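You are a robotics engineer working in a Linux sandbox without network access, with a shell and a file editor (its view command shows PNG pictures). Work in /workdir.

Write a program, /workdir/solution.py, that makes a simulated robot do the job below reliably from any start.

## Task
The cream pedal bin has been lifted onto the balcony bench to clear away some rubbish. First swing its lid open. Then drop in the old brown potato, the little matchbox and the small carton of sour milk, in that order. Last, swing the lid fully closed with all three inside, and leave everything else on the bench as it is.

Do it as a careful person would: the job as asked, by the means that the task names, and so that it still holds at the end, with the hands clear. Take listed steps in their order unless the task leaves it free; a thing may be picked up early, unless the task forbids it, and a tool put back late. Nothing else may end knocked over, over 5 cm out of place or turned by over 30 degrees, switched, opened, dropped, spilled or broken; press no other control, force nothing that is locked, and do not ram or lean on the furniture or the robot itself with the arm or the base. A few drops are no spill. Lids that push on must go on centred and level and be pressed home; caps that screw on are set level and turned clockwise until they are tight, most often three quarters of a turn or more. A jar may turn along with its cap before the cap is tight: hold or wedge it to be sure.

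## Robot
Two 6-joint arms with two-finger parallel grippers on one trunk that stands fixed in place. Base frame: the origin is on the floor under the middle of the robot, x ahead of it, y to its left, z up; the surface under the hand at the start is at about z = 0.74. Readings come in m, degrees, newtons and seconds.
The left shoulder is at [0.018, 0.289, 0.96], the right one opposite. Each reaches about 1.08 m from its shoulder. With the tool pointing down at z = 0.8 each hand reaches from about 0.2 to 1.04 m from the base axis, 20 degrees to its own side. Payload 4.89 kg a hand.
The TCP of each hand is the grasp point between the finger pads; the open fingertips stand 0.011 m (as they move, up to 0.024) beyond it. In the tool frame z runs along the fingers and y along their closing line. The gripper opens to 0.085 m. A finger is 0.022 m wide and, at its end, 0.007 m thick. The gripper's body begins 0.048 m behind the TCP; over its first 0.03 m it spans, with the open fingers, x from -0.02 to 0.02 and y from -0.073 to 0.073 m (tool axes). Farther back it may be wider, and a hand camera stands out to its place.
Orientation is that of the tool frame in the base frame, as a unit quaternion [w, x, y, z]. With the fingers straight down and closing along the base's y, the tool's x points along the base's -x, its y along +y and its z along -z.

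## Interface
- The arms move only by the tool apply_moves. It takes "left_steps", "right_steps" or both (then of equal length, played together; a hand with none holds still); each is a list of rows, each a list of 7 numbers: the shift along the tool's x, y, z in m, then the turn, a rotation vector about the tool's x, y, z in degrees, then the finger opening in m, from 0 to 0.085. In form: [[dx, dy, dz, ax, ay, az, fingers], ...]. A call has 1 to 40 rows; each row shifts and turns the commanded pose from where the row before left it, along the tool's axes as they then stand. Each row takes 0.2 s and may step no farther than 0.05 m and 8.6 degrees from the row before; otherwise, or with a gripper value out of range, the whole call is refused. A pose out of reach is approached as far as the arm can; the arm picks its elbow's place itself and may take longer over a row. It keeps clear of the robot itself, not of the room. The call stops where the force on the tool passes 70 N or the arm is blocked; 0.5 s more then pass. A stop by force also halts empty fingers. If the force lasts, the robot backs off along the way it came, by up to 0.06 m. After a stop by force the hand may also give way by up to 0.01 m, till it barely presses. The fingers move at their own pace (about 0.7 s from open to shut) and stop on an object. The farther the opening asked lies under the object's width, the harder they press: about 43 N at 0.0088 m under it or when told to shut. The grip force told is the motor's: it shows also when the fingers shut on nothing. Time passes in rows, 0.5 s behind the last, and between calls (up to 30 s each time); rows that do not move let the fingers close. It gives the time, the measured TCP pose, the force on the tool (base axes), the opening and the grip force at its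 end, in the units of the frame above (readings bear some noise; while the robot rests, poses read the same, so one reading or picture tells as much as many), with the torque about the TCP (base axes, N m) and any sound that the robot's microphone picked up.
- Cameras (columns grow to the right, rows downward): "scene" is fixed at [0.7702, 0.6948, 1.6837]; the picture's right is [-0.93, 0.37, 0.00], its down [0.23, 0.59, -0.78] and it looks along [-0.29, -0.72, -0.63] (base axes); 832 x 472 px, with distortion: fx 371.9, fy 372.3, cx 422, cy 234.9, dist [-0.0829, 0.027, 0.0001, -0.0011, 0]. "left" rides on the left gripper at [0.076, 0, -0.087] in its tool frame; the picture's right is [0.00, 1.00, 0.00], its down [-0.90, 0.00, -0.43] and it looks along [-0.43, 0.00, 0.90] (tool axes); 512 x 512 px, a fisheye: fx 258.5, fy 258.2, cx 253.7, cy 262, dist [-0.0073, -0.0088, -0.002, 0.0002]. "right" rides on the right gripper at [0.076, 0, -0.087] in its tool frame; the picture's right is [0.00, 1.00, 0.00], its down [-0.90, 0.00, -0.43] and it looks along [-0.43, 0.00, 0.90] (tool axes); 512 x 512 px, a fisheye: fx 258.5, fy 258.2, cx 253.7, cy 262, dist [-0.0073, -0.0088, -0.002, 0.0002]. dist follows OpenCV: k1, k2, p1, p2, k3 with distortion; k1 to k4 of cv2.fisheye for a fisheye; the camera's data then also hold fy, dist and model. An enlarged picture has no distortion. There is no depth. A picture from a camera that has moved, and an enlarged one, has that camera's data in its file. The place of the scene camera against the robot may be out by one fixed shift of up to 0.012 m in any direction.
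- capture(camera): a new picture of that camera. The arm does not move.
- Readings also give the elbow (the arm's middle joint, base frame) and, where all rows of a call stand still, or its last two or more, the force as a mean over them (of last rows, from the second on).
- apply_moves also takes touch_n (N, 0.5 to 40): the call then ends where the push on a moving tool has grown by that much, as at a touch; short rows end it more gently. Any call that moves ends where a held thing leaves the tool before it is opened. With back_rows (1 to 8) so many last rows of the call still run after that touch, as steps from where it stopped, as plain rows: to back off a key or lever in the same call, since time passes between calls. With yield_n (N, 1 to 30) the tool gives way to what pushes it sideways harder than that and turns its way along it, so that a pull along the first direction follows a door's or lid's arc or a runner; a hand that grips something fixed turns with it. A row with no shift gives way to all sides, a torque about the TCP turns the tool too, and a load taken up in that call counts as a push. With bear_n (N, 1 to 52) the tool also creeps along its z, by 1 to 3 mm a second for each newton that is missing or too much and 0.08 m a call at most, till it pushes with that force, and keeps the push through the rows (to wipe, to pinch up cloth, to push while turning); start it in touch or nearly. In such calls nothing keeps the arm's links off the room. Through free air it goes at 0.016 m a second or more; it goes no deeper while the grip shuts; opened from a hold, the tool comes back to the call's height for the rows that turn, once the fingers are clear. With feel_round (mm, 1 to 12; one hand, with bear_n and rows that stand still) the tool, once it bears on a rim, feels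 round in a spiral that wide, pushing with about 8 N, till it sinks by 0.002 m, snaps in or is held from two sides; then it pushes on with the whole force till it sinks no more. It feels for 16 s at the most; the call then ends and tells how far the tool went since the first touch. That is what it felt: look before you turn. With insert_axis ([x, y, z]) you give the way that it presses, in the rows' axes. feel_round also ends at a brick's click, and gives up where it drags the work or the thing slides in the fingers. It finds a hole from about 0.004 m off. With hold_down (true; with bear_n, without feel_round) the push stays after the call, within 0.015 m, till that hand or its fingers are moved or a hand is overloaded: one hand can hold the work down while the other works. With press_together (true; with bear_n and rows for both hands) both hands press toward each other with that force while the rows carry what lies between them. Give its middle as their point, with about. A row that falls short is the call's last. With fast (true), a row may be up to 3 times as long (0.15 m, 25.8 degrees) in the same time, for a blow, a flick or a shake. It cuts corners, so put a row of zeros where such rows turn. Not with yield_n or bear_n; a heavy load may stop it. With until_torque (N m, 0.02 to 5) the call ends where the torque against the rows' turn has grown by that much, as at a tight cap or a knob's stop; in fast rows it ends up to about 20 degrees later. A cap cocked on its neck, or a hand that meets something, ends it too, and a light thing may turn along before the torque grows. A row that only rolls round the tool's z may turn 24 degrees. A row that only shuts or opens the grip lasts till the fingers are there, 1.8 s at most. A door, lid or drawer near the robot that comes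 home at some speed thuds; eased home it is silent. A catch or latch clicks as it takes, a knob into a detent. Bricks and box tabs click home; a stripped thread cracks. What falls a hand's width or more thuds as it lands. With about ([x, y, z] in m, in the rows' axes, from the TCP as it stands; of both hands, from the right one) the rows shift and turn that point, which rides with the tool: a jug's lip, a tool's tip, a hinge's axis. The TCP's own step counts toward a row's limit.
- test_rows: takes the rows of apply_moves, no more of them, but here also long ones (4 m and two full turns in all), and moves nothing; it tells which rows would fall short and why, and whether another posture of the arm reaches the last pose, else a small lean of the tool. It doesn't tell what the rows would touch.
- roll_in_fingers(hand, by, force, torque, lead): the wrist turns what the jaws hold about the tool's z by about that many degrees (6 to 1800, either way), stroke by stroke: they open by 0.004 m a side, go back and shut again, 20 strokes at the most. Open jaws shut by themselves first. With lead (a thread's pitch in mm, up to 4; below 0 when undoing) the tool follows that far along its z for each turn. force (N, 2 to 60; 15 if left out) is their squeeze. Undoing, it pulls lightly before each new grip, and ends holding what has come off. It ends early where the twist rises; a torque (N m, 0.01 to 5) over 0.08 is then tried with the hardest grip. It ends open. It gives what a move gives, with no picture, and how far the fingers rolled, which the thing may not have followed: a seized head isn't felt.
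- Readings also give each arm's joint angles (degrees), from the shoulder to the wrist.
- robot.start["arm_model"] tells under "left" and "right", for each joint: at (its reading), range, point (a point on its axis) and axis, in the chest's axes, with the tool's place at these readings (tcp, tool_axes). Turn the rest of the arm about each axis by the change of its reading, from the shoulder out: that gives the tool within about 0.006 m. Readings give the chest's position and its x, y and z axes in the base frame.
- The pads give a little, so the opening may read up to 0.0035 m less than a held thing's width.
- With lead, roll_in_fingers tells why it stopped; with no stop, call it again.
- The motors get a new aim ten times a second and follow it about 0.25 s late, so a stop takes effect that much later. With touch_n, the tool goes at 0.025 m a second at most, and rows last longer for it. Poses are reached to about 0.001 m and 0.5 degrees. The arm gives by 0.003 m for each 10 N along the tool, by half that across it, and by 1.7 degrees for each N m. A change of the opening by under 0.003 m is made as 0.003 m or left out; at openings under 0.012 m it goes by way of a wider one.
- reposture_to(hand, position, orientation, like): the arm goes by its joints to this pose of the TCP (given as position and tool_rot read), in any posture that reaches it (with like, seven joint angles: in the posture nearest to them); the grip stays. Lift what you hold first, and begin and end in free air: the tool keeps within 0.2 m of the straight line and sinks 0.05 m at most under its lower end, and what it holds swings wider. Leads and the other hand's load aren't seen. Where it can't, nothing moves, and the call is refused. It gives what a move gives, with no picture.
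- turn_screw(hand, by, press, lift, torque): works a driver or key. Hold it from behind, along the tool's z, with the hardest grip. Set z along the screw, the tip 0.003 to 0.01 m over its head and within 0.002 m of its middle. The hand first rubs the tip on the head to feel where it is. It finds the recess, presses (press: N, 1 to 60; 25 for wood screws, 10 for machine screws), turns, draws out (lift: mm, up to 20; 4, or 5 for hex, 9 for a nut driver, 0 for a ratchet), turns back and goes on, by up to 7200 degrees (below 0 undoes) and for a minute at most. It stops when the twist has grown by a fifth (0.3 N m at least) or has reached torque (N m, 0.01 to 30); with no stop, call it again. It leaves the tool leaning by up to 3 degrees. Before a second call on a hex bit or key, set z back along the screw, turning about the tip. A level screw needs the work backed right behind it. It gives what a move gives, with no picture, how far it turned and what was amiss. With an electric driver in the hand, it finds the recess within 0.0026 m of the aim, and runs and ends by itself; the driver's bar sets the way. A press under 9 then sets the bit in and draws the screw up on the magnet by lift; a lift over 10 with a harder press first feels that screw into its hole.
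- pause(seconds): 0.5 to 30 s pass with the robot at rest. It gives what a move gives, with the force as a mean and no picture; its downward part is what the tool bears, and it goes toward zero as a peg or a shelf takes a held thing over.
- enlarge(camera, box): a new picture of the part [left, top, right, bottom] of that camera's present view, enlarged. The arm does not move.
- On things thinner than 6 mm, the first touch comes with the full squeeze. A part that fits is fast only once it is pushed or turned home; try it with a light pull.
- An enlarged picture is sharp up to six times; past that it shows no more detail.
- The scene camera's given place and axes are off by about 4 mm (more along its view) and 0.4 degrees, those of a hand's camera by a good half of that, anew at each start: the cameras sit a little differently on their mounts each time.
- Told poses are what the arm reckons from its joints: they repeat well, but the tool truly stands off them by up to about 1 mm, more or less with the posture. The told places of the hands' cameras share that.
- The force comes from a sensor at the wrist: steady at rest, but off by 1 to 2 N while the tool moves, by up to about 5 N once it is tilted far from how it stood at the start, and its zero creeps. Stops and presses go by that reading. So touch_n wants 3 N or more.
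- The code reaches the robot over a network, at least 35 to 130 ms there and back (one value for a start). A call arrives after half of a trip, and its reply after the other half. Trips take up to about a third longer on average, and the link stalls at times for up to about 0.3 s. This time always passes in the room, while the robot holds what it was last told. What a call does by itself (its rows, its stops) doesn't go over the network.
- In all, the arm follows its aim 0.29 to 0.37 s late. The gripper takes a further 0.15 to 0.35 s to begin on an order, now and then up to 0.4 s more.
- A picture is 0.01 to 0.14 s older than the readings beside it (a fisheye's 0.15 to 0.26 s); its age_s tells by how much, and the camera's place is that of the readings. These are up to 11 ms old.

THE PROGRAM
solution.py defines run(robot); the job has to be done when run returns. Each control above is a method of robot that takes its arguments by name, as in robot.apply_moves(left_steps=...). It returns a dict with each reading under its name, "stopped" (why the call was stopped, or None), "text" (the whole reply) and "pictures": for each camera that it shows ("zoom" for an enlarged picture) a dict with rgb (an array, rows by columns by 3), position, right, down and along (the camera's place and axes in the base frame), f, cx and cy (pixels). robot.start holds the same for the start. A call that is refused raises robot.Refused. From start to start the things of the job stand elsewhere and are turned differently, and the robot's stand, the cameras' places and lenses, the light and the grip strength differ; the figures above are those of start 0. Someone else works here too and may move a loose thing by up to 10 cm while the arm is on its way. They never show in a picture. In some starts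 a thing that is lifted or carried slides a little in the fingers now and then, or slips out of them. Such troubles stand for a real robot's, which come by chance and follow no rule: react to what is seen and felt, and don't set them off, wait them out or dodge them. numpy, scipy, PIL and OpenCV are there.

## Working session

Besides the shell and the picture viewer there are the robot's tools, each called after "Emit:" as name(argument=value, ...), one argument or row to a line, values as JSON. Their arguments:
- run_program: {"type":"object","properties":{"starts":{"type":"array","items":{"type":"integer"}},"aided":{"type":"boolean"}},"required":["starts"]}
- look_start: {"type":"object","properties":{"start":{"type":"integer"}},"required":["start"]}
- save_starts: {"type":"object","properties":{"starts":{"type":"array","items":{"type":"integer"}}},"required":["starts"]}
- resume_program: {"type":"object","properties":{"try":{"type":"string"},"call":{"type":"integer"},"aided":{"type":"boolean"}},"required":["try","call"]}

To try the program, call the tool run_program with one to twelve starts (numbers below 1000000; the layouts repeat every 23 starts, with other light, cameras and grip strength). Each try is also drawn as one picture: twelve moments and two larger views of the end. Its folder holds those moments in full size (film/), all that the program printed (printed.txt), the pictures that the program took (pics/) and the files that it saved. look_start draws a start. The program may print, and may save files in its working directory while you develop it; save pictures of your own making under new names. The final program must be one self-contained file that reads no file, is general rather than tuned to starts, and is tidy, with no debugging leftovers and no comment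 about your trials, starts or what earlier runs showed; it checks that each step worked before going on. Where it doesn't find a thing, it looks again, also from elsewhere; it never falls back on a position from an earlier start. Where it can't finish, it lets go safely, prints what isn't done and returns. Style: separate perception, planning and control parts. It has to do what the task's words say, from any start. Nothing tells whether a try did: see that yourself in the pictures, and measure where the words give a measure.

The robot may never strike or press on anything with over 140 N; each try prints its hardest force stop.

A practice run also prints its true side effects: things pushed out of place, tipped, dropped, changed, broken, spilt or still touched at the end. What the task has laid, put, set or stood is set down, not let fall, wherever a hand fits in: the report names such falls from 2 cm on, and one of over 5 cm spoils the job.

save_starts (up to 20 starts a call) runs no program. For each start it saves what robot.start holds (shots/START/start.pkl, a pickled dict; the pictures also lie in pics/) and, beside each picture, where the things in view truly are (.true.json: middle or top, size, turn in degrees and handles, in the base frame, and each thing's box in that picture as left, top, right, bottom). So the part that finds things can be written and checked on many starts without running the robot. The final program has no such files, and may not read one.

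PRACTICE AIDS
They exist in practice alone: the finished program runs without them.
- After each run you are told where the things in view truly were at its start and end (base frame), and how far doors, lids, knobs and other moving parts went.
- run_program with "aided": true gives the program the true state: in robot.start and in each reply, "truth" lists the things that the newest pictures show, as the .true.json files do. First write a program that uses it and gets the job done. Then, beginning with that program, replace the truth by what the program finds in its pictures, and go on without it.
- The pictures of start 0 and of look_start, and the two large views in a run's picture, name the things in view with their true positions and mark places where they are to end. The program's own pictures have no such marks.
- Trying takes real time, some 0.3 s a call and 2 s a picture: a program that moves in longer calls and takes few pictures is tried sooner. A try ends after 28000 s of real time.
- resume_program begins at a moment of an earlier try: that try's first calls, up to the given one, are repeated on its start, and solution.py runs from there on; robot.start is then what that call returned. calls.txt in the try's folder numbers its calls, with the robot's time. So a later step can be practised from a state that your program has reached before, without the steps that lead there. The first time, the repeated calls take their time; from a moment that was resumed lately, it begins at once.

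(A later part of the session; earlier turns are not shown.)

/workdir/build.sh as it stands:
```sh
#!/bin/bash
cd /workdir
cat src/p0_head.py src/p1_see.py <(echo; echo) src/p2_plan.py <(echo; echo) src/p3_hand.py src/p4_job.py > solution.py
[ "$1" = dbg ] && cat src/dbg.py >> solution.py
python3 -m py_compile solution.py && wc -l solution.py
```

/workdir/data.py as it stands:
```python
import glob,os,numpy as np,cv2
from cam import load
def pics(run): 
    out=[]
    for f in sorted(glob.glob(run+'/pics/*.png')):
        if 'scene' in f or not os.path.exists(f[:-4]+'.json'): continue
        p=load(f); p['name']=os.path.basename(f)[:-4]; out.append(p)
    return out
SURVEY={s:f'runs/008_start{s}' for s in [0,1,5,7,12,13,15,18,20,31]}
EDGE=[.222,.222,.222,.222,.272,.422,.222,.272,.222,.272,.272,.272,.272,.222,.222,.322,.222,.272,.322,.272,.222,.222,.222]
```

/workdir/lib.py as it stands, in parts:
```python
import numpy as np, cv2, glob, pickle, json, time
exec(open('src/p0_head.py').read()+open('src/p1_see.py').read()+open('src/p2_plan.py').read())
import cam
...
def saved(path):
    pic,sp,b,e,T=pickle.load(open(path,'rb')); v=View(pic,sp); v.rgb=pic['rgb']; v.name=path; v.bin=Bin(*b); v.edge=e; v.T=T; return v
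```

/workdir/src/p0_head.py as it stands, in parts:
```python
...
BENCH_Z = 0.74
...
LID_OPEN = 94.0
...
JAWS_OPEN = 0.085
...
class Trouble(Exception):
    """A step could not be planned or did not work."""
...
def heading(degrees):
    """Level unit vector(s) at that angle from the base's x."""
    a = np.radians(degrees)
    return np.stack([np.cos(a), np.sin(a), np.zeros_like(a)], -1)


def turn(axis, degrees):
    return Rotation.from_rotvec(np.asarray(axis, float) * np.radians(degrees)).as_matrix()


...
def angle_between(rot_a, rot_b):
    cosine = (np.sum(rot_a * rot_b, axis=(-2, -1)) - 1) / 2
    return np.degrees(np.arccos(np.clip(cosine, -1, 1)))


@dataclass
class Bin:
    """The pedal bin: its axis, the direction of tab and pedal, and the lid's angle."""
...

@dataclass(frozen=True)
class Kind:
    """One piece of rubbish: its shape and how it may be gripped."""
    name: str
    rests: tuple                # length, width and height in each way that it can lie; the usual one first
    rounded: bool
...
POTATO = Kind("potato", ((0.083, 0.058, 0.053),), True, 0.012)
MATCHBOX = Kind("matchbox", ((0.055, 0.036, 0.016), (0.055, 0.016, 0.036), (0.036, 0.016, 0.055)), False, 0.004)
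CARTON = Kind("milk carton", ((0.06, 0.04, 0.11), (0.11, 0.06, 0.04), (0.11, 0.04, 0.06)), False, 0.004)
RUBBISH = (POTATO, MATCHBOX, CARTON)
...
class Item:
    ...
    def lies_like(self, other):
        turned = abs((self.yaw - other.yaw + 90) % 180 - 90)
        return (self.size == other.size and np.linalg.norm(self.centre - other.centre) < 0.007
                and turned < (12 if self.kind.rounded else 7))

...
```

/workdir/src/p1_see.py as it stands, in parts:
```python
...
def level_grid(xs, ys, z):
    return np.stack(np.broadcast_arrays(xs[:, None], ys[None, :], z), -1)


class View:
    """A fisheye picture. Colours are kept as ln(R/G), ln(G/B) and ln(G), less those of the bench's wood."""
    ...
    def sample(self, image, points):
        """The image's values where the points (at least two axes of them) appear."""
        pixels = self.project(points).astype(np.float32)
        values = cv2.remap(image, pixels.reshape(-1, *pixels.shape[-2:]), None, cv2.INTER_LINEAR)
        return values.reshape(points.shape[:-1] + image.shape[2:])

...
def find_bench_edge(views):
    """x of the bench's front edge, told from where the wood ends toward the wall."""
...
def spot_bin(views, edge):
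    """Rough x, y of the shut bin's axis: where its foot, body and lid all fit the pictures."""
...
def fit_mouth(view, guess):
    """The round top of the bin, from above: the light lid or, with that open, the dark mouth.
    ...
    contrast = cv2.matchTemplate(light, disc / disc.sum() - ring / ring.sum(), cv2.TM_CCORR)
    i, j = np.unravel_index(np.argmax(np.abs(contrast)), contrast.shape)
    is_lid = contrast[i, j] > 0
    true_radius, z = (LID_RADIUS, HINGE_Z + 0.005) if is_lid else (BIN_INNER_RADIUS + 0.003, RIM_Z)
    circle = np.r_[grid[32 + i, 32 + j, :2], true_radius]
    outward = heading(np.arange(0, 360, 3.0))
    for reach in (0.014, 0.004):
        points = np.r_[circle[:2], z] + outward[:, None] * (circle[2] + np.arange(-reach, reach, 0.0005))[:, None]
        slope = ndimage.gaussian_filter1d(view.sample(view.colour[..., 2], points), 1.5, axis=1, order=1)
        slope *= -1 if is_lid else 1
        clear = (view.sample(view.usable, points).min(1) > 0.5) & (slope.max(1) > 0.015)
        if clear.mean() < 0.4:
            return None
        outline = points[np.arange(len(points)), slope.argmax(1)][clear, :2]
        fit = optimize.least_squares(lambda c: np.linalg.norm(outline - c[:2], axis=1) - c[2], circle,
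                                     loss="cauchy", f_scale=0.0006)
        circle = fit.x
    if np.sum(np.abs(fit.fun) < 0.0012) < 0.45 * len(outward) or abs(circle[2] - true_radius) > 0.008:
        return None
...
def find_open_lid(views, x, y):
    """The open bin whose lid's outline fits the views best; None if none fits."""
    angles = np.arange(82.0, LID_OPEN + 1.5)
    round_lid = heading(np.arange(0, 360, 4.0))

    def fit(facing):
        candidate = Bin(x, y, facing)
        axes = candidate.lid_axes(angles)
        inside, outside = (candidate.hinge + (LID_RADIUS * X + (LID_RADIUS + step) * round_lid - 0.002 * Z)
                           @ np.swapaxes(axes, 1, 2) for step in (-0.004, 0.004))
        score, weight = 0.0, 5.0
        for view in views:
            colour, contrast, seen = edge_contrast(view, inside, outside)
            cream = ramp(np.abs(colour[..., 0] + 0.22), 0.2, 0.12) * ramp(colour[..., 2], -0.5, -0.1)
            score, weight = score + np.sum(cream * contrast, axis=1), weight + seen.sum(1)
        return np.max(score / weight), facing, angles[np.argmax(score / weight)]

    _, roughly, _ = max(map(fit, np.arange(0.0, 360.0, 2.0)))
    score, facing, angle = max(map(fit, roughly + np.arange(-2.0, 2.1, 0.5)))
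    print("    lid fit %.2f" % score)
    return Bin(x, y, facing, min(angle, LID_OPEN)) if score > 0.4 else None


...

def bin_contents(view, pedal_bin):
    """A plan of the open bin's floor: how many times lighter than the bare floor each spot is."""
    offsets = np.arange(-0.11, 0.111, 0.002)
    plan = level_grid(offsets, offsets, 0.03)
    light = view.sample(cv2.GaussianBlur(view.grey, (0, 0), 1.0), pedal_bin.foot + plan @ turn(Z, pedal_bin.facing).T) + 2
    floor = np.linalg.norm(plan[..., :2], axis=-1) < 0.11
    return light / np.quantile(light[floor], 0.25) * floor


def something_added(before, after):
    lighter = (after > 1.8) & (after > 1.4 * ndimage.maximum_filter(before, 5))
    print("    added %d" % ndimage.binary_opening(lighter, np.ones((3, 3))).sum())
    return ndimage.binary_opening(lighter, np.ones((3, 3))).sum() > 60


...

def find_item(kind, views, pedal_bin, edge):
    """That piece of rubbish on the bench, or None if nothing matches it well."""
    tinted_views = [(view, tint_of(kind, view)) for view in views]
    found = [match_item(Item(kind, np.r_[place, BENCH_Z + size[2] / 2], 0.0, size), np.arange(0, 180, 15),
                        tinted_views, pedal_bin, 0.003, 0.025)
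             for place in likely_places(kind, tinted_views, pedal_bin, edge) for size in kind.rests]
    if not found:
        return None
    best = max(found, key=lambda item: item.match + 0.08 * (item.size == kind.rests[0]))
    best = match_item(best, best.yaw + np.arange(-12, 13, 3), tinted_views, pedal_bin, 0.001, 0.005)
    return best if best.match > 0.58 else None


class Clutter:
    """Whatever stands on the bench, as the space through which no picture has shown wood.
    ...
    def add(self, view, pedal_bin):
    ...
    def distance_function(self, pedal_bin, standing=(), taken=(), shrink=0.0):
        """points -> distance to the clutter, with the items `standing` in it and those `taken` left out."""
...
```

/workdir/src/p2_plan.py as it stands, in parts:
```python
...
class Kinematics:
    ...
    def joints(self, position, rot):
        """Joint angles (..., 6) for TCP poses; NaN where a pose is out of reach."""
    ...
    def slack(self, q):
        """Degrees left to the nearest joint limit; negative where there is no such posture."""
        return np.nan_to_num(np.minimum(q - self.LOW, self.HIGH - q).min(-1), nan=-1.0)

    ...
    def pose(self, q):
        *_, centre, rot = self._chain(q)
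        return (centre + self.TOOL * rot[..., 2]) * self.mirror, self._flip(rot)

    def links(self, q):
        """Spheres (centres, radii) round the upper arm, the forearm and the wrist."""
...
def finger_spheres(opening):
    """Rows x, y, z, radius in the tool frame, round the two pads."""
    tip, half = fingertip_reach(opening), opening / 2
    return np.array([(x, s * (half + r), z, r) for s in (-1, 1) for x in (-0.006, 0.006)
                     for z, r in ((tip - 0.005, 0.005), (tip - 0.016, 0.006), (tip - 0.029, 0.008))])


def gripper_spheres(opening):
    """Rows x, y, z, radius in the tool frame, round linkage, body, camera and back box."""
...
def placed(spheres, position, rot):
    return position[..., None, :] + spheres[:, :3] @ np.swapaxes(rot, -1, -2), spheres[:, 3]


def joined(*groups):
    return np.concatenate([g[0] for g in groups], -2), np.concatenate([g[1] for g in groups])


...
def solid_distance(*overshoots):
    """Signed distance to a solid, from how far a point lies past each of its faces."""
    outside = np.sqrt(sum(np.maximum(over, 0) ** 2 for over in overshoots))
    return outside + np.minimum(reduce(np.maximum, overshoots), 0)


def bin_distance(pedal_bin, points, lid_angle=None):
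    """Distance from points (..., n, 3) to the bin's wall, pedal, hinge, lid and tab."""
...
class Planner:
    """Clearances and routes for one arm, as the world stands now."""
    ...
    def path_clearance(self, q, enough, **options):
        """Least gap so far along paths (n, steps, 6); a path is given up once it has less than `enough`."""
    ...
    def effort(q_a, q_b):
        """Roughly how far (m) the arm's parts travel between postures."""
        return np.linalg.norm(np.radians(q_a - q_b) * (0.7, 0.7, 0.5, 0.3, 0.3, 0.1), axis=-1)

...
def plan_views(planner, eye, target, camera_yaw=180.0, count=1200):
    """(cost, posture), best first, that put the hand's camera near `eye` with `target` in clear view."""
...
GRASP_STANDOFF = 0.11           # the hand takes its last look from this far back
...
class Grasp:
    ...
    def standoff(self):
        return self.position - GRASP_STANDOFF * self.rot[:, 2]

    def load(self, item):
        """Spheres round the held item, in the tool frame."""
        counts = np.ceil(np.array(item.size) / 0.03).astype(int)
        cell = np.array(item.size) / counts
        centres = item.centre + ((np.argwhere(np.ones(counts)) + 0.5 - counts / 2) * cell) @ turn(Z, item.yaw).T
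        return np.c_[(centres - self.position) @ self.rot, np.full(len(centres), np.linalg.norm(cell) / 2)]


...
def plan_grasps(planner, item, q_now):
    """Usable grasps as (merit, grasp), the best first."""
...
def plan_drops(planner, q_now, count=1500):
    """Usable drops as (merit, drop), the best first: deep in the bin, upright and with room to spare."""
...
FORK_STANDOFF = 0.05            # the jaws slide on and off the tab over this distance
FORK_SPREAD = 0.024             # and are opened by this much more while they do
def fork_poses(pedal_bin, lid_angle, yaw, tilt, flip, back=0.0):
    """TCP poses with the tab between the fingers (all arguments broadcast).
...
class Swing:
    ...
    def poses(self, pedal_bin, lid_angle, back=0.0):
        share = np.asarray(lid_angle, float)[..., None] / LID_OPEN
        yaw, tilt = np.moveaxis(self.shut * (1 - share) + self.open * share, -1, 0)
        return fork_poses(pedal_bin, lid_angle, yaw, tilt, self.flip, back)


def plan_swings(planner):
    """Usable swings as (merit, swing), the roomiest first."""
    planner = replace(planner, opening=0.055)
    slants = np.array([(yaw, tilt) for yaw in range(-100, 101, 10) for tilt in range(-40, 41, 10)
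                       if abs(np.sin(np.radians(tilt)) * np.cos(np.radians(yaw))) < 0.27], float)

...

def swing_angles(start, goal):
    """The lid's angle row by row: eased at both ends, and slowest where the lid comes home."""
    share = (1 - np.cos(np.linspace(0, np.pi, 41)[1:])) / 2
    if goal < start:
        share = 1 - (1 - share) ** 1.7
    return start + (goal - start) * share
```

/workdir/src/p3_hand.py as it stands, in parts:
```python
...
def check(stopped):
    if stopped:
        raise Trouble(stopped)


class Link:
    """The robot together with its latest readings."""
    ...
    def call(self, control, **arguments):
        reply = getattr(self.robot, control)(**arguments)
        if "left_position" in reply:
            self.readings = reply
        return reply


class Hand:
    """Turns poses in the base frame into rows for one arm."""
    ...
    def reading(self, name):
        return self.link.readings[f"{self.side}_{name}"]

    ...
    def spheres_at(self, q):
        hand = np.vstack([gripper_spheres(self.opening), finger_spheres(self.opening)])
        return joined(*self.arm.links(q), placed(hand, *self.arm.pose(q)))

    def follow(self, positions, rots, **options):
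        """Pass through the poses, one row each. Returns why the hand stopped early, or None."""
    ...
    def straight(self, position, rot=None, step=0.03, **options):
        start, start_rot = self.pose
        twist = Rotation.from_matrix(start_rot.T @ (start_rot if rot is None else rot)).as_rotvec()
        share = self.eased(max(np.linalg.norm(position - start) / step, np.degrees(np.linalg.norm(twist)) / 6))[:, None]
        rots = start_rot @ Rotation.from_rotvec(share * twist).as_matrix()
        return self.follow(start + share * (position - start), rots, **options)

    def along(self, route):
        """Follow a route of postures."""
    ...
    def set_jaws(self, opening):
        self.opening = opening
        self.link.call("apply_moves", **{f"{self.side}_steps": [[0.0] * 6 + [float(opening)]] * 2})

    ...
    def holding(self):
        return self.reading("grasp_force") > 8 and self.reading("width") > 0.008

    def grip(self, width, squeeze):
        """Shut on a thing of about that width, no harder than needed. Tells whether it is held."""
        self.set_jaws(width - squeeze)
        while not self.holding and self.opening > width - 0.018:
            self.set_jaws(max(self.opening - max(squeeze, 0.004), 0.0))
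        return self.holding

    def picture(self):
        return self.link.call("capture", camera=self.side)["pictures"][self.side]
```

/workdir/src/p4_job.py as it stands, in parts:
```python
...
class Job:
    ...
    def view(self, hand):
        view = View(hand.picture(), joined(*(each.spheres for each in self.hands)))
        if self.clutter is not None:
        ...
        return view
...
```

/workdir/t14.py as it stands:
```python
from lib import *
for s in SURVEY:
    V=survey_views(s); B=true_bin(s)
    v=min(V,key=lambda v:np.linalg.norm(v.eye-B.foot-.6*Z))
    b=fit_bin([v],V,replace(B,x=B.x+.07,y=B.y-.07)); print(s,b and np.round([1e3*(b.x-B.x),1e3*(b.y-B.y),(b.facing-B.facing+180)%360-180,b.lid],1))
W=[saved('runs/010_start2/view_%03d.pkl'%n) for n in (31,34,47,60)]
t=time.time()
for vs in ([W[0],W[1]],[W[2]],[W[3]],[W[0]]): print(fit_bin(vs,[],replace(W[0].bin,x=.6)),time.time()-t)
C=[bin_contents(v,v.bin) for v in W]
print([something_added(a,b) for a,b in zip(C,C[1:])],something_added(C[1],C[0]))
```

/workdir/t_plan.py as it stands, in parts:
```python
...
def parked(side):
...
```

View /workdir/view/a.png

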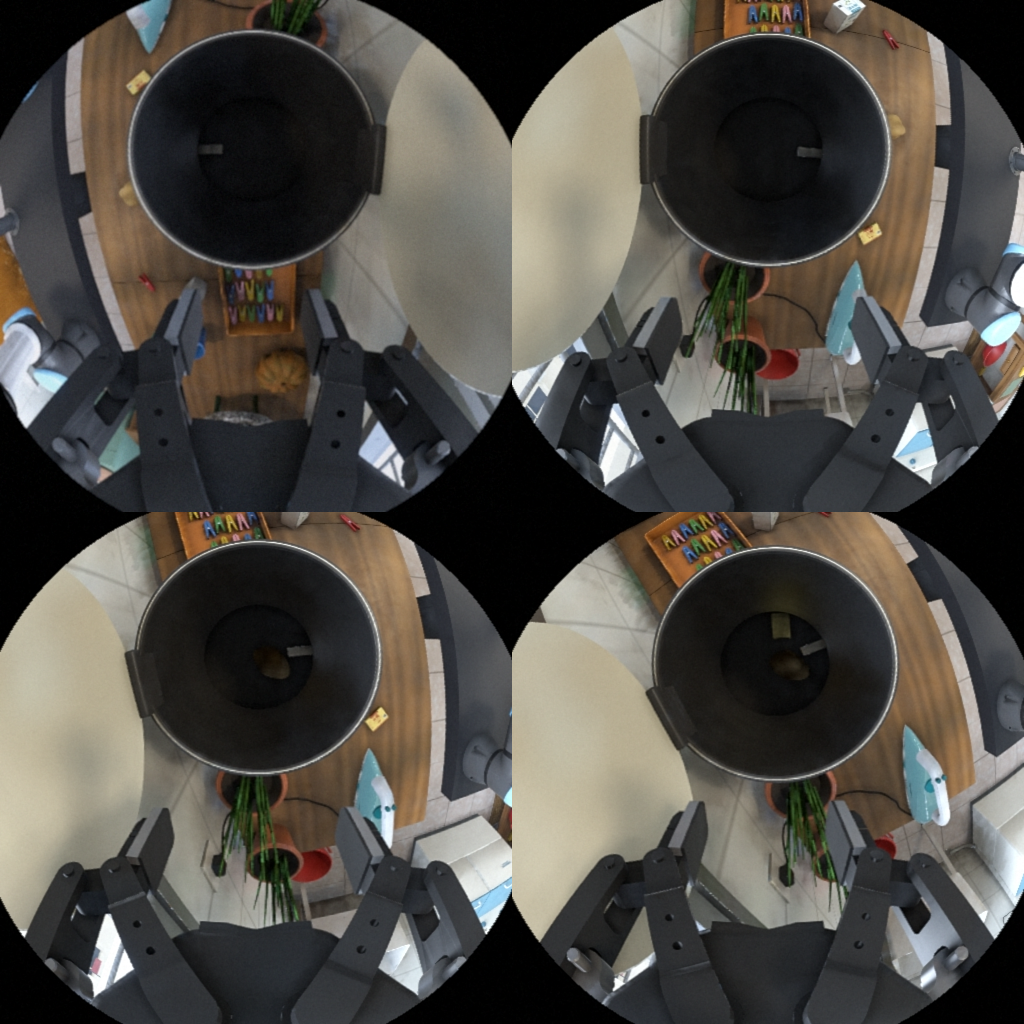

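```bash
cd /workdir && python3 - <<'E'
import re
s=open('src/p1_see.py').read()
s=s.replace("slope = ndimage.gaussian_filter1d(view.sample(view.colour[..., 2], points), 1.5, axis=1, order=1)","slope = ndimage.gaussian_filter1d(np.sqrt(view.sample(view.grey, points)), 1.5, axis=1, order=1)")
s=s.replace("(slope.max(1) > 0.015)","(slope.max(1) > 0.06)")
open('src/p1_see.py','w').write(s)
E
python3 t14.py; python3 - <<'E'
import sys; sys.path.insert(0,'/workdir')
import os; os.chdir('/workdir')
from lib import *
W=[saved('runs/010_start2/view_%03d.pkl'%n) for n in (31,34,47,60,18,20)]
for w in W:
    print(fit_mouth(w,w.bin))
E
```

```text
0 [-4.6  1.3  0.   0. ]
1 [ 0.6  1.3 -1.   0. ]
5 [ 1.6 -0.5  0.   0. ]
7 [ 0.  -0.5  0.   0. ]
12 [ 1.3 -1.3  0.   0. ]
13 [-3.9 -1.  -1.   0. ]
15 [-4.2  1.1  1.   0. ]
18 [-0.9  3.4  0.   0. ]
20 [-1.5 -1.7  0.   0. ]
31 [-0.2  3.8  0.   0. ]
    lid fit 0.66
Bin(x=np.float64(0.6520050657466), y=np.float64(0.06951202739444176), facing=np.float64(175.5), lid=94.0) 0.3365142345428467
    lid fit 0.59
Bin(x=np.float64(0.6522713788133355), y=np.float64(0.06732874990559476), facing=np.float64(176.0), lid=94.0) 0.5153048038482666
    lid fit 0.56
Bin(x=np.float64(0.651444401380524), y=np.float64(0.06713892114596379), facing=np.float64(176.0), lid=94.0) 0.6963596343994141
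    lid fit 0.56
Bin(x=np.float64(0.6520841322091514), y=np.float64(0.06960358386725905), facing=np.float64(175.5), lid=94.0) 0.8823442459106445
    added 0
    added 314
    added 618
    added 0
[np.False_, np.True_, np.True_] False
(np.False_, array([0.65165289, 0.07183943, 1.085     ]), np.float64(1.0097042088948995))
(np.False_, array([0.65245826, 0.067309  , 1.085     ]), np.float64(0.9966594084639298))
(np.False_, array([0.65224959, 0.06733616, 1.085     ]), np.float64(0.9982391751338446))
(np.False_, array([0.65149972, 0.06716108, 1.085     ]), np.float64(1.0000586823728255))
(np.True_, array([0.65212702, 0.06957181, 1.094     ]), np.float64(1.0008388518085218))
(np.True_, array([0.65285672, 0.06758302, 1.094     ]), np.float64(1.0015487457285484))
```

```bash
cd /workdir && cat runs/010_start2/calls.txt | cut -c1-150 | sed -n '1,12p;75,95p'; python3 - <<'E'
import json
print(open('shots/0/pics/000_scene.true.json').read()[:200] if False else '')
import glob
f=glob.glob('shots/0/**/*scene*.true.json',recursive=True)[0]
for t in (lambda d: d if isinstance(d,list) else d.get('things',d))(json.load(open(f))): print(t)
E
```

```text
1 4.3 s apply_moves
2 7.1 s apply_moves
3 7.2 s capture
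4 13.3 s apply_moves
5 13.4 s capture
6 16.3 s apply_moves
7 16.4 s capture
8 20.8 s apply_moves
9 20.9 s capture
10 23.1 s apply_moves
11 24.9 s apply_moves
12 24.9 s capture

{'name': 'pedal bin lid', 'centre': [0.635, 0.092, 1.103], 'handles': [[0.693, 0.215, 1.091]], 'moves': 'turns', 'axis': [0.9, -0.43, 0.0], 'pivot': [0.582, -0.022, 1.089], 'now': -0.0, 'shut_open': [0.0, 94.0], 'box': [324, 233, 435, 321]}
{'name': 'potato', 'centre': [0.381, -0.046, 0.766], 'size': [0.083, 0.058, 0.053], 'yaw': -112.0, 'tilt': 0, 'foot_top_z': [0.74, 0.793], 'box': [440, 283, 458, 307]}
{'name': 'pedal bin', 'centre': [0.635, 0.091, 0.912], 'size': [0.25, 0.25, 0.345], 'yaw': 155.0, 'tilt': 0, 'foot_top_z': [0.74, 1.085], 'box': [328, 232, 434, 395]}
{'name': 'matches box', 'centre': [0.539, 0.3, 0.748], 'size': [0.055, 0.036, 0.016], 'yaw': 17.0, 'tilt': 0, 'foot_top_z': [0.74, 0.756], 'box': [436, 396, 462, 421]}
{'name': 'milk box', 'centre': [0.408, -0.277, 0.795], 'size': [0.06, 0.04, 0.11], 'yaw': 80.0, 'tilt': 0, 'foot_top_z': [0.74, 0.85], 'box': [410, 229, 424, 246]}
```

```bash
cd /workdir && cp -r src src_v1 && cat > src/p4_job.py <<'E'
# ======================================================================================
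# Control: looking round and getting about
# ======================================================================================

SURVEY_SPOTS = {"right": ((0.02, -0.10), (0.44, -0.22), (0.36, -0.52), (0.02, -0.50)),
                "left": ((0.02, 0.55), (0.44, 0.44), (0.02, 0.18))}      # behind the bench's edge, y
EYE_Z = 1.33


@dataclass
class Option:
    """A posture that a hand could go to, and the plan that begins there."""
    merit: float
    hand: Hand
    planner: Planner
    posture: np.ndarray
    plan: object = None


class Station:
    """The two hands, and what they have seen of the bench."""

    def __init__(self, robot):
        self.link = Link(robot)
        self.hands = [Hand(self.link, side) for side in ("right", "left")]
        self.edge = 0.2                         # until they are seen: the bench as near as can be,
        self.bin = Bin(3.0, 0.0, 0.0)           # the bin nowhere in reach,
        self.clutter = None                     # and tall things everywhere
        self.items = dict.fromkeys(RUBBISH)     # what is still to go into the bin, and where it was last seen
        self.contents = None

    def other(self, hand):
        return self.hands[hand is self.hands[0]]

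    @property
    def carrier(self):
        return next((hand for hand in self.hands if hand.load is not None), None)

    def planner(self, hand, taken=(), shrink=0.0):
        """A planner for that hand, with the other one parked."""
        if self.clutter is None:
            def clutter(points):
                return solid_distance(points[..., 2] - 1.14, self.edge + 0.1 - points[..., 0])
        else:
            standing = [item for item in self.items.values() if item is not None and all(item is not t for t in taken)]
            clutter = self.clutter.distance_function(self.bin, standing, taken, shrink)
        other = self.other(hand)
        opening = JAWS_OPEN if hand.load is None else hand.reading("width")
        return Planner(hand.arm, self.edge, self.bin, clutter, other.spheres_at(other.parked), opening, hand.load)

    def go(self, options):
        """Go to the best option that has a free way, after the other hand has made room. None if none has."""
        for option in sorted(options, key=lambda option: -option.merit)[:8]:
            hand = option.hand
            route = option.planner.route(hand.joints, option.posture)
            if route is not None:
                self.park(self.other(hand))
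                if hand.load is None:
                    hand.opening = option.planner.opening
                check(hand.along(route))
                return option
        return None

    def park(self, hand):
        if Planner.effort(hand.joints, hand.parked) > 0.01:
            planner = replace(self.planner(hand), other_arm=self.other(hand).spheres, opening=hand.opening)
            route = planner.route(hand.joints, hand.parked)
            check(f"the {hand.side} hand has no free way back" if route is None else hand.along(route))

    def view(self, hand):
        view = View(hand.picture(), joined(*(each.spheres for each in self.hands)))
        if self.clutter is not None:
            self.clutter.add(view, self.bin)
        return view

    def look(self, eye, target, camera_yaw=180.0, hands=None):
        """A list with a view of the target from near the eye; empty if no hand gets there."""
        options = []
        for hand in hands or ([self.carrier] if self.carrier else self.hands):
            planner = self.planner(hand)
            options += [Option(-cost - 0.01 * planner.effort(hand.joints, q), hand, planner, q)
                        for cost, q in plan_views(planner, np.array(eye), np.array(target), camera_yaw)[:3]]
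        option = self.go(options)
        return [self.view(option.hand)] if option else []

    def get_bearings(self):
        """Find the bench and, roughly, the bin. Returns the views that it took."""
        spheres = joined(*(hand.spheres for hand in self.hands))
        views = [View(self.link.readings["pictures"][hand.side], spheres) for hand in self.hands]
        for y in (-0.3, 0.3, 0.0, None):
            edge = find_bench_edge(views)
            place = None if edge is None else spot_bin(views, edge)
            if place is not None:
                self.edge, self.bin = edge, Bin(*place, 0.0)
                return views
            if y is not None:
                views += self.look((0.35, y, 1.42), (0.55, y, BENCH_Z))
        raise Trouble("the bench and the bin are not to be seen")

    def survey(self, views=()):
        """Look the whole bench over; map the clutter and find the rubbish that is left on it."""
        views = list(views)
        for hand in self.hands:
            for behind, y in SURVEY_SPOTS[hand.side]:
                views += self.look((self.edge + behind, y, EYE_Z), (self.edge + 0.5 * behind + 0.15, 0.85 * y, BENCH_Z),
                                   hands=[hand])
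        self.clutter = Clutter(self.edge)
        for view in views:
            self.clutter.add(view, self.bin)
        self.items = {kind: find_item(kind, views, self.bin, self.edge) for kind in self.items}
        return views

    def search(self, kind):
        """Survey the bench; where that doesn't show the item, look closely into its corners and round the bin."""
        self.survey()
        spots = [self.bin.foot + 0.24 * heading(angle) for angle in range(0, 360, 60)]
        spots += [np.array([self.edge + behind, y, BENCH_Z]) for behind in (0.12, 0.42) for y in (-0.7, -0.4, 0.45)]
        for spot in sorted(spots, key=lambda spot: spot[1]):
            if self.items[kind] is not None:
                break
            views = self.look(spot + 0.36 * Z, spot)
            self.items[kind] = find_item(kind, views, self.bin, self.edge, least=SURE_MATCH) if views else None
        return self.items[kind]

    def measure_bin(self, side_views=()):
        """Fit the bin and its lid to two views from above, turned against each other so that errors cancel."""
        for turned in (0, 40, -40, 80):
            eye = self.bin.foot + (EYE_Z - BENCH_Z) * Z
            views = [view for yaw in (90, 270) for view in self.look(eye, eye - 0.25 * Z, yaw + turned)]
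            found = fit_bin(views, side_views, self.bin)
            if found is None:
                continue
            was_beneath = np.linalg.norm(found.foot - self.bin.foot) < 0.04
            self.bin = found
            if was_beneath:
                return views
            side_views = ()
        raise Trouble("the bin is not to be seen clearly")

    def bin_has_moved(self, hand):
        self.view(hand)
        return False


# ======================================================================================
# Control: the job, step by step
# ======================================================================================

class Job(Station):
    """Each step is checked, and tried again where it didn't work."""

    def __init__(self, robot):
        super().__init__(robot)
        self.hold = None                        # the grasp and the item of the latest pick

    def do(self, steps):
        """Work through the job, striking each step from the list once it is seen to be done."""
        self.measure_bin(self.survey(self.get_bearings()))
        self.set_lid(LID_OPEN)
        steps.pop(0)
        for kind in RUBBISH:
            self.throw_away(kind)
            del self.items[kind]
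            steps.pop(0)
        self.set_lid(0.0)
        steps.pop(0)

    def stand_down(self):
        """Put down whatever is still held and take the hands clear."""
        try:
            self.settle()
            if self.carrier:
                self.set_down(self.carrier, self.hold[1].centre)
            for hand in sorted(self.hands, key=lambda hand: -Planner.effort(hand.joints, hand.parked)):
                self.park(hand)
        except Trouble as trouble:
            print(f"The hands could not be cleared: {trouble}.")

    def settle(self):
        """Let things come to rest, and note whether a hand has lost its load."""
        self.link.call("pause", seconds=1.5)
        if self.carrier and not self.carrier.holding:
            self.carrier.load = None

    # ---- the lid

    def set_lid(self, goal):
        for attempt in range(5):
            try:
                self.swing_lid(goal, attempt)
            except Trouble as trouble:
                print(f"Lid: {trouble}.")
            self.settle()
            views = self.measure_bin()
            if abs(self.bin.lid - goal) < 9:
                self.contents = bin_contents(views, self.bin)
                return
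        raise Trouble("the lid does not follow")

    def swing_lid(self, goal, attempt):
        """Slide the open jaws over the tab, lead the lid round its hinge, and draw them off again."""
        start, options = self.bin.lid, []
        for hand in self.hands:
            planner = self.planner(hand)
            options += [Option(merit, hand, replace(planner, opening=swing.gap + FORK_SPREAD),
                               hand.arm.joints(*swing.poses(self.bin, start, FORK_STANDOFF)), swing)
                        for merit, swing in plan_swings(planner)[:60:12]]
        option = self.go(options)
        if option is None:
            raise Trouble("no hand can reach the tab")
        hand, swing = option.hand, option.plan
        if self.bin_has_moved(hand) and attempt < 2:
            raise Trouble("the bin is not where it was")
        try:
            check(hand.straight(*swing.poses(self.bin, start), step=0.005, touch_n=4))
            hand.set_jaws(swing.gap)
            stopped = hand.follow(*swing.poses(self.bin, swing_angles(start, goal)))
            if stopped:
                hand.follow(*swing.poses(self.bin, swing_angles(swing.angle_at(self.bin, hand.pose[0]), start)))
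                raise Trouble(stopped)
            self.bin = replace(self.bin, lid=goal)
        finally:
            hand.set_jaws(swing.gap + FORK_SPREAD)
            hand.straight(*swing.poses(self.bin, self.bin.lid, FORK_STANDOFF), step=0.02)

    # ---- the rubbish

    def throw_away(self, kind):
        for attempt in range(8):
            hand = self.carrier or self.pick_up(kind)
            try:
                released = self.drop_in(hand, attempt)
            except Trouble as trouble:
                print(f"{kind.name.capitalize()}: {trouble}.")
                released = False
            self.settle()
            if not self.carrier and self.is_in_bin(kind, released):
                return
        raise Trouble(f"the {kind.name} does not get into the bin")

    def is_in_bin(self, kind, released):
        """Whether the item that has left the hand is in the bin; in doubt, the bench is looked over for it."""
        if self.items[kind] is not None:
            return False
        contents = bin_contents(self.measure_bin(), self.bin)
        added = something_added(self.contents, contents)
        if not (released and added):
            self.survey()
            on_bench = self.items[kind] is not None and self.items[kind].match > SURE_MATCH
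            if on_bench or not (released or added):
                return False
        self.contents = contents
        return True

    def grasp_options(self, item, failed):
        """Grasps from which the item can be brought into the bin; failing those, any that can move it."""
        direct, others = [], []
        for shrink in (0.0, 0.008):
            for hand in self.hands:
                planner = self.planner(hand, [item], shrink)
                grasps = [(merit - 0.01 * sum(angle_between(grasp.rot, rot) < 20 for rot in failed), grasp)
                          for merit, grasp in plan_grasps(planner, item, hand.joints)]
                for merit, grasp in sorted(grasps, key=lambda entry: -entry[0])[:40:13]:
                    option = Option(merit, hand, replace(planner, opening=grasp.opening),
                                    hand.arm.joints(grasp.standoff, grasp.rot), grasp)
                    drops = plan_drops(replace(option.planner, load=grasp.load(item)), option.posture)
                    if drops:
                        direct.append(replace(option, merit=merit + 0.1 * drops[0][0]))
                        break
                    others.append(option)
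            if direct:
                return direct + [replace(option, merit=option.merit - 1) for option in others]
        return others

    def pick_up(self, kind):
        """Take the item, after a close look at how it lies now. Returns the hand that holds it."""
        failed = []
        for _ in range(8):
            item = self.items[kind] or self.search(kind)
            if item is None:
                raise Trouble(f"the {kind.name} is not to be seen")
            option = self.go(self.grasp_options(item, failed))
            if option is None:
                print(f"No hand gets at the {kind.name}.")
                self.items[kind] = None
                continue
            hand, grasp = option.hand, option.plan
            seen = self.items[kind] = find_item(kind, [self.view(hand)], self.bin, self.edge, least=SURE_MATCH)
            if seen is None or not seen.lies_like(item):
                continue
            try:
                self.take(hand, replace(grasp, position=grasp.position + seen.centre - item.centre), seen)
                return hand
            except Trouble as trouble:
                print(f"{kind.name.capitalize()}: {trouble}.")
                failed.append(grasp.rot)
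        raise Trouble(f"the {kind.name} could not be picked up")

    def take(self, hand, grasp, item):
        try:
            check(hand.straight(grasp.standoff, grasp.rot))
            check(hand.straight(grasp.position, grasp.rot, step=0.005, touch_n=5))
            if not hand.grip(grasp.width, item.kind.squeeze):
                raise Trouble("the fingers missed it")
        except Trouble:
            hand.set_jaws(grasp.opening)
            hand.straight(grasp.standoff, grasp.rot, step=0.02)
            raise
        hand.load, self.hold, self.items[item.kind] = grasp.load(item), (grasp, item), None

    def drop_in(self, hand, attempt):
        """Lift the item, lower it into the bin and let go. Tells whether it was let go there."""
        grasp, item = self.hold
        if hand.pose[0][2] < grasp.standoff[2] - 0.02:
            check(hand.straight(grasp.standoff, grasp.rot, step=0.02))
        planner = self.planner(hand, [item])
        opening = min(planner.opening + 0.025, JAWS_OPEN)
        option = self.go(Option(merit, hand, planner, hand.arm.joints(drop.entry, drop.rot), drop)
                         for merit, drop in plan_drops(replace(planner, opening=opening), hand.joints)[:40:5])
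        if option is None:
            self.set_down(hand, np.array([self.edge + 0.15, 0.15 if hand.side == "right" else -0.15, BENCH_Z]))
            return False
        drop = option.plan
        if self.bin_has_moved(hand) and attempt < 2:
            self.measure_bin()
            raise Trouble("the bin is not where it was")
        try:
            check(hand.straight(drop.release, drop.rot, step=0.02))
            hand.let_go(opening)
        finally:
            hand.straight(drop.entry, drop.rot)
        return True

    def set_down(self, hand, toward):
        """Stand the held item on free wood near that place."""
        grasp, item = self.hold
        planner = self.planner(hand, [item])
        option = self.go(Option(merit, hand, planner, hand.arm.joints(place.standoff, place.rot), (place, lying))
                         for merit, place, lying in plan_set_downs(planner, grasp, item, toward))
        if option is None:
            raise Trouble(f"there is no free place for the {item.kind.name}")
        place, lying = option.plan
        try:
            hand.straight(place.position - 0.003 * Z, place.rot, step=0.004, touch_n=4)
            if hand.holding:
                self.items[item.kind] = lying
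            hand.let_go(place.opening)
        finally:
            hand.straight(place.standoff, place.rot, step=0.02)


def run(robot):
    steps = ["open the lid", *(f"drop in the {kind.name}" for kind in RUBBISH), "shut the lid"]
    job = Job(robot)
    try:
        job.do(steps)
    except Trouble as trouble:
        print(f"Giving up: {trouble}.")
    job.stand_down()
    print(f"Not done: {', '.join(steps)}." if steps else "Done: all three are in the bin and its lid is shut.")
E
python3 - <<'E'
s=open('/workdir/src/p3_hand.py').read()
s=s.replace('''        reply = getattr(self.robot, control)(**arguments)
''','''        try:
            reply = getattr(self.robot, control)(**arguments)
        except self.robot.Refused as refusal:
            raise Trouble(f"{control} was refused ({refusal})") from refusal
''')
s=s.replace('''        hand = np.vstack([gripper_spheres(self.opening), finger_spheres(self.opening)])
        return joined(*self.arm.links(q), placed(hand, *self.arm.pose(q)))
''','''        hand = [gripper_spheres(self.opening), finger_spheres(self.opening)] + ([] if self.load is None else [self.load])
        return joined(*self.arm.links(q), placed(np.vstack(hand), *self.arm.pose(q)))
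''')
s=s.replace('''            if stopped:
                return stopped
        if np''','''            if self.load is not None and not self.holding:
                self.load = None
                return "it slipped out of the fingers"
            if stopped:
                return stopped
        if np''')
s=s.replace('''        return self.reading("grasp_force") > 8 and self.reading("width") > 0.008
''','''        return self.reading("grasp_force") > 5 and self.reading("width") > max(self.opening + 0.001, 0.008)
''')
s=s.replace('''    def picture(self):''','''    def let_go(self, opening):
        self.load = None
        self.set_jaws(opening)

    def picture(self):''')
open('/workdir/src/p3_hand.py','w').write(s)

s=open('/workdir/src/p1_see.py').read()
s=s.replace('''def bin_contents(view, pedal_bin):
    """A plan of the open bin's floor: how many times lighter than the bare floor each spot is."""
    offsets = np.arange(-0.11, 0.111, 0.002)
    plan = level_grid(offsets, offsets, 0.03)
    light = view.sample(cv2.GaussianBlur(view.grey, (0, 0), 1.0), pedal_bin.foot + plan @ turn(Z, pedal_bin.facing).T) + 2
    floor = np.linalg.norm(plan[..., :2], axis=-1) < 0.11
    return light / np.quantile(light[floor], 0.25) * floor
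''','''def bin_contents(views, pedal_bin):
    """A plan of the open bin's floor: how many times lighter than the bare floor each spot is."""
    offsets = np.arange(-0.11, 0.111, 0.002)
    plan = level_grid(offsets, offsets, 0.03)
    points = pedal_bin.foot + plan @ turn(Z, pedal_bin.facing).T
    floor = np.linalg.norm(plan[..., :2], axis=-1) < 0.11
    lights = [view.sample(cv2.GaussianBlur(view.grey, (0, 0), 1.0), points) + 2 for view in views]
    return np.mean([light / np.quantile(light[floor], 0.25) for light in lights], axis=0) * floor
''')
s=s.replace('''    print("    lid fit %.2f" % score)
''','')
s=s.replace('''    print("    added %d" % ndimage.binary_opening(lighter, np.ones((3, 3))).sum())
''','')
s=s.replace('''def find_item(kind, views, pedal_bin, edge):
    """That piece of rubbish on the bench, or None if nothing matches it well."""''','''FAIR_MATCH, SURE_MATCH = 0.58, 0.68


def find_item(kind, views, pedal_bin, edge, least=FAIR_MATCH):
    """That piece of rubbish on the bench, or None if nothing matches it well enough."""''')
s=s.replace("return best if best.match > 0.58 else None","return best if best.match > least else None")
open('/workdir/src/p1_see.py','w').write(s)

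s=open('/workdir/src/p2_plan.py').read()
s=s.replace('''        return fork_poses(pedal_bin, lid_angle, yaw, tilt, self.flip, back)

''','''        return fork_poses(pedal_bin, lid_angle, yaw, tilt, self.flip, back)

    def angle_at(self, pedal_bin, position):
        """The lid's angle at which the swing comes nearest to that place of the TCP."""
        angles = np.linspace(0, LID_OPEN, 200)
        return angles[np.argmin(np.linalg.norm(self.poses(pedal_bin, angles)[0] - position, axis=1))]

''')
s=s.replace('''@dataclass
class Drop:''','''def plan_set_downs(planner, grasp, item, toward, count=800):
    """(merit, grasp, item), the best first: the same grasp and rest, moved to free wood near `toward`."""
    rng = np.random.default_rng(3)
    centre = np.c_[planner.edge + rng.uniform(0.08, 0.45, count), rng.uniform(-0.6, 0.6, count), np.full(count, item.centre[2])]
    yaw = rng.uniform(-180, 180, count)
    turned = Rotation.from_rotvec(np.outer(yaw, Z), degrees=True).as_matrix()
    position, rot = centre + turned @ (grasp.position - item.centre), turned @ grasp.rot
    way_in = position[:, None] - np.linspace(0, GRASP_STANDOFF, 4)[:, None] * rot[:, None, :, 2]
    q = planner.arm.joints(way_in, rot[:, None])
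    gap = replace(planner, opening=grasp.opening).path_clearance(q, 0.01, fingers_touch="bench")[:, -1]
    room = np.minimum(planner.clutter(centre), bin_distance(planner.bin, centre))
    merit = np.minimum(room, 0.1) - 0.2 * np.linalg.norm(centre - toward, axis=1)
    usable = (gap > 0.01) & (planner.arm.slack(q).min(1) > 3)
    return [(merit[i], replace(grasp, position=position[i], rot=rot[i]), replace(item, centre=centre[i], yaw=item.yaw + yaw[i]))
            for i in np.argsort(-merit) if usable[i]]


@dataclass
class Drop:''')
s=s.replace("\n\n\n\n\ndef swing_angles","\n\n\ndef swing_angles")
open('/workdir/src/p2_plan.py','w').write(s)
s=open('/workdir/src/p0_head.py').read()
s=s.replace("\n\n\n\n@dataclass(frozen","\n\n\n@dataclass(frozen").replace("False, 0.004)","False, 0.007)")
open('/workdir/src/p0_head.py','w').write(s)
E
cat > src/dbg.py <<'E'


# ---- development logging (not part of the final program)
import time, pickle, traceback
_T = {}
_N = {'potato': 'potato', 'matchbox': 'matches box', 'milk carton': 'milk box'}
_L = open('log.txt', 'w', buffering=1)
_print = print
def _log(*a): _print(*a, file=_L)
def print(*a): _print(*a); _log('>>', *a)
def _f(v): return np.round(np.asarray(v, float), 3).tolist()
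_call = Link.call
def _logged(self, control, **a):
    r = _call(self, control, **a)
    self.n = getattr(self, 'n', 0) + 1
    for t in r.get('truth') or []:
        o = _T.get(t['name'])
        if o and 'lid' not in t['name'] and np.linalg.norm(np.subtract(o['centre'], t['centre'])) > 0.004:
            _log('   #%d MOVED' % self.n, t['name'], o['centre'], o.get('yaw'), '->', t['centre'], t.get('yaw'), t.get('tilt'), 'tcp', self.readings['left_position'], self.readings['right_position'])
        _T[t['name']] = t
    if control == 'capture': self.pic = r['pictures'][a['camera']]
    heard = [l for l in r['text'].split('\n') if 'heard' in l.lower() or 'sound' in l.lower()]
    if r.get('stopped') or heard: _log('   #%d' % self.n, (r.get('stopped') or '')[:90], heard, r.get('left_position'), r.get('right_position'))
    return r
Link.call = _logged
def _wrap(cls, name, show):
    fn = getattr(cls, name)
    def w(self, *a, **k):
        r = fn(self, *a, **k); show(self, r, *a); return r
    setattr(cls, name, w)
def _item_err(it):
    if it is None: return None
    t = _T.get(_N[it.kind.name])
    e = (np.round(1e3 * (it.centre - t['centre'])).tolist(), round((it.yaw - t['yaw'] + 90) % 180 - 90)) if t else ''
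    return _f(it.centre), round(float(it.yaw)), 'm%.2f' % it.match, e
_find = find_item
def find_item(*a, least=FAIR_MATCH, **k):
    r = _find(*a, least=0, **k); _log('  find', a[0].name, len(a[1]), _item_err(r), '' if r and r.match > least else 'REJECTED'); return r if r and r.match > least else None
_fit = fit_bin
def fit_bin(*a):
    r = _fit(*a); b, l = _T.get('pedal bin'), _T.get('pedal bin lid')
    _log('bin', len(a[0]), r and _f([r.x, r.y, r.facing, r.lid]), r and b and ('err', np.round([1e3 * (r.x - b['centre'][0]), 1e3 * (r.y - b['centre'][1]), (r.facing - b['yaw'] + 270) % 360 - 180, r.lid - l['now']], 1).tolist()))
    return r
_added = something_added
def something_added(b, a):
    r = _added(b, a); _log('  added', r, ndimage.binary_opening((a > 1.8) & (a > 1.4 * ndimage.maximum_filter(b, 5)), np.ones((3, 3))).sum()); return r
def _go(j, r, *a):
    if r is None: _log('  #%d NO WAY' % j.link.n)
    elif r.plan is not None:
        p = r.plan
        _log('  #%d' % j.link.n, type(p).__name__, r.hand.side, 'merit %.3f' % r.merit, ('tilt %.0f w %.3f o %.3f' % (np.degrees(np.arccos(-p.rot[2, 2])), p.width, p.opening)) if isinstance(p, Grasp) else _f(p.release) if isinstance(p, Drop) else p if isinstance(p, Swing) else '')
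_wrap(Station, 'go', _go)
_wrap(Hand, 'grip', lambda h, r, *a: _log('  #%d grip' % h.link.n, r, 'ask %.4f' % h.opening, h.reading('width'), h.reading('grasp_force')))
_letgo = Hand.let_go
def _lg(h, o):
    _log('  #%d release' % h.link.n, h.reading('width'), h.reading('grasp_force'), h.reading('ft_force')); _letgo(h, o)
Hand.let_go = _lg
_view = Station.view
def _saved(self, hand):
    v = _view(self, hand)
    import sys
    pickle.dump((self.link.pic, joined(*(e.spheres for e in self.hands)), tuple(vars(self.bin).values()), self.edge, dict(_T)), open('view_%03d_%s.pkl' % (self.link.n, sys._getframe(2 if sys._getframe(1).f_code.co_name == 'look' else 1).f_code.co_name), 'wb'))
    return v
Station.view = _saved
_run = run
def run(robot):
    for t in robot.start.get('truth') or []: _T[t['name']] = t
    t0 = time.process_time()
    try: _run(robot)
    except Exception: print(traceback.format_exc()[-700:])
    _log('cpu %.0f' % (time.process_time() - t0))
E
./build.sh dbg; cat mock.py | head -60
```

```text
1587 solution.py
import numpy as np, copy, sys
from scipy.spatial.transform import Rotation as Rot
from cam import start
from tab import truth
class Mock:
    class Refused(Exception): pass
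    def __init__(s,n):
        s.start=start(n); s.start['truth']=list(truth(n).values()); s.r={k:v for k,v in s.start.items() if k!='pictures'}; s.t=0; s.n=0
    def apply_moves(s,left_steps=None,right_steps=None,**kw):
        r=dict(s.r)
        for side,rows in (('left',left_steps),('right',right_steps)):
            if rows is None: continue
            assert 1<=len(rows)<=40
            p=np.array(r[side+'_position']); q=r[side+'_tool_rot']; R=Rot.from_quat([*q[1:],q[0]])
            for w in rows:
                assert np.linalg.norm(w[:3])<=.05 and np.linalg.norm(w[3:6])<=8.6 and 0<=w[6]<=.085
                p=p+R.apply(w[:3]); R=R*Rot.from_rotvec(w[3:6],degrees=True); s.t+=.2
            q=R.as_quat(); r[side+'_position']=list(p); r[side+'_tool_rot']=[q[3],*q[:3]]; r[side+'_width']=w[6]
        s.r=r; s.n+=1; return r
    def capture(s,camera): return dict(s.r,pictures={camera:s.start['pictures'][camera]})
if __name__=='__main__':
    import time; g={}; exec(open('solution.py').read(),g)
    for n in map(int,sys.argv[1:]):
        m=Mock(n); t=time.time(); g['run'](m); print(n,'calls',m.n,'sim %.0f'%m.t,'cpu %.1f'%(time.time()-t))
```

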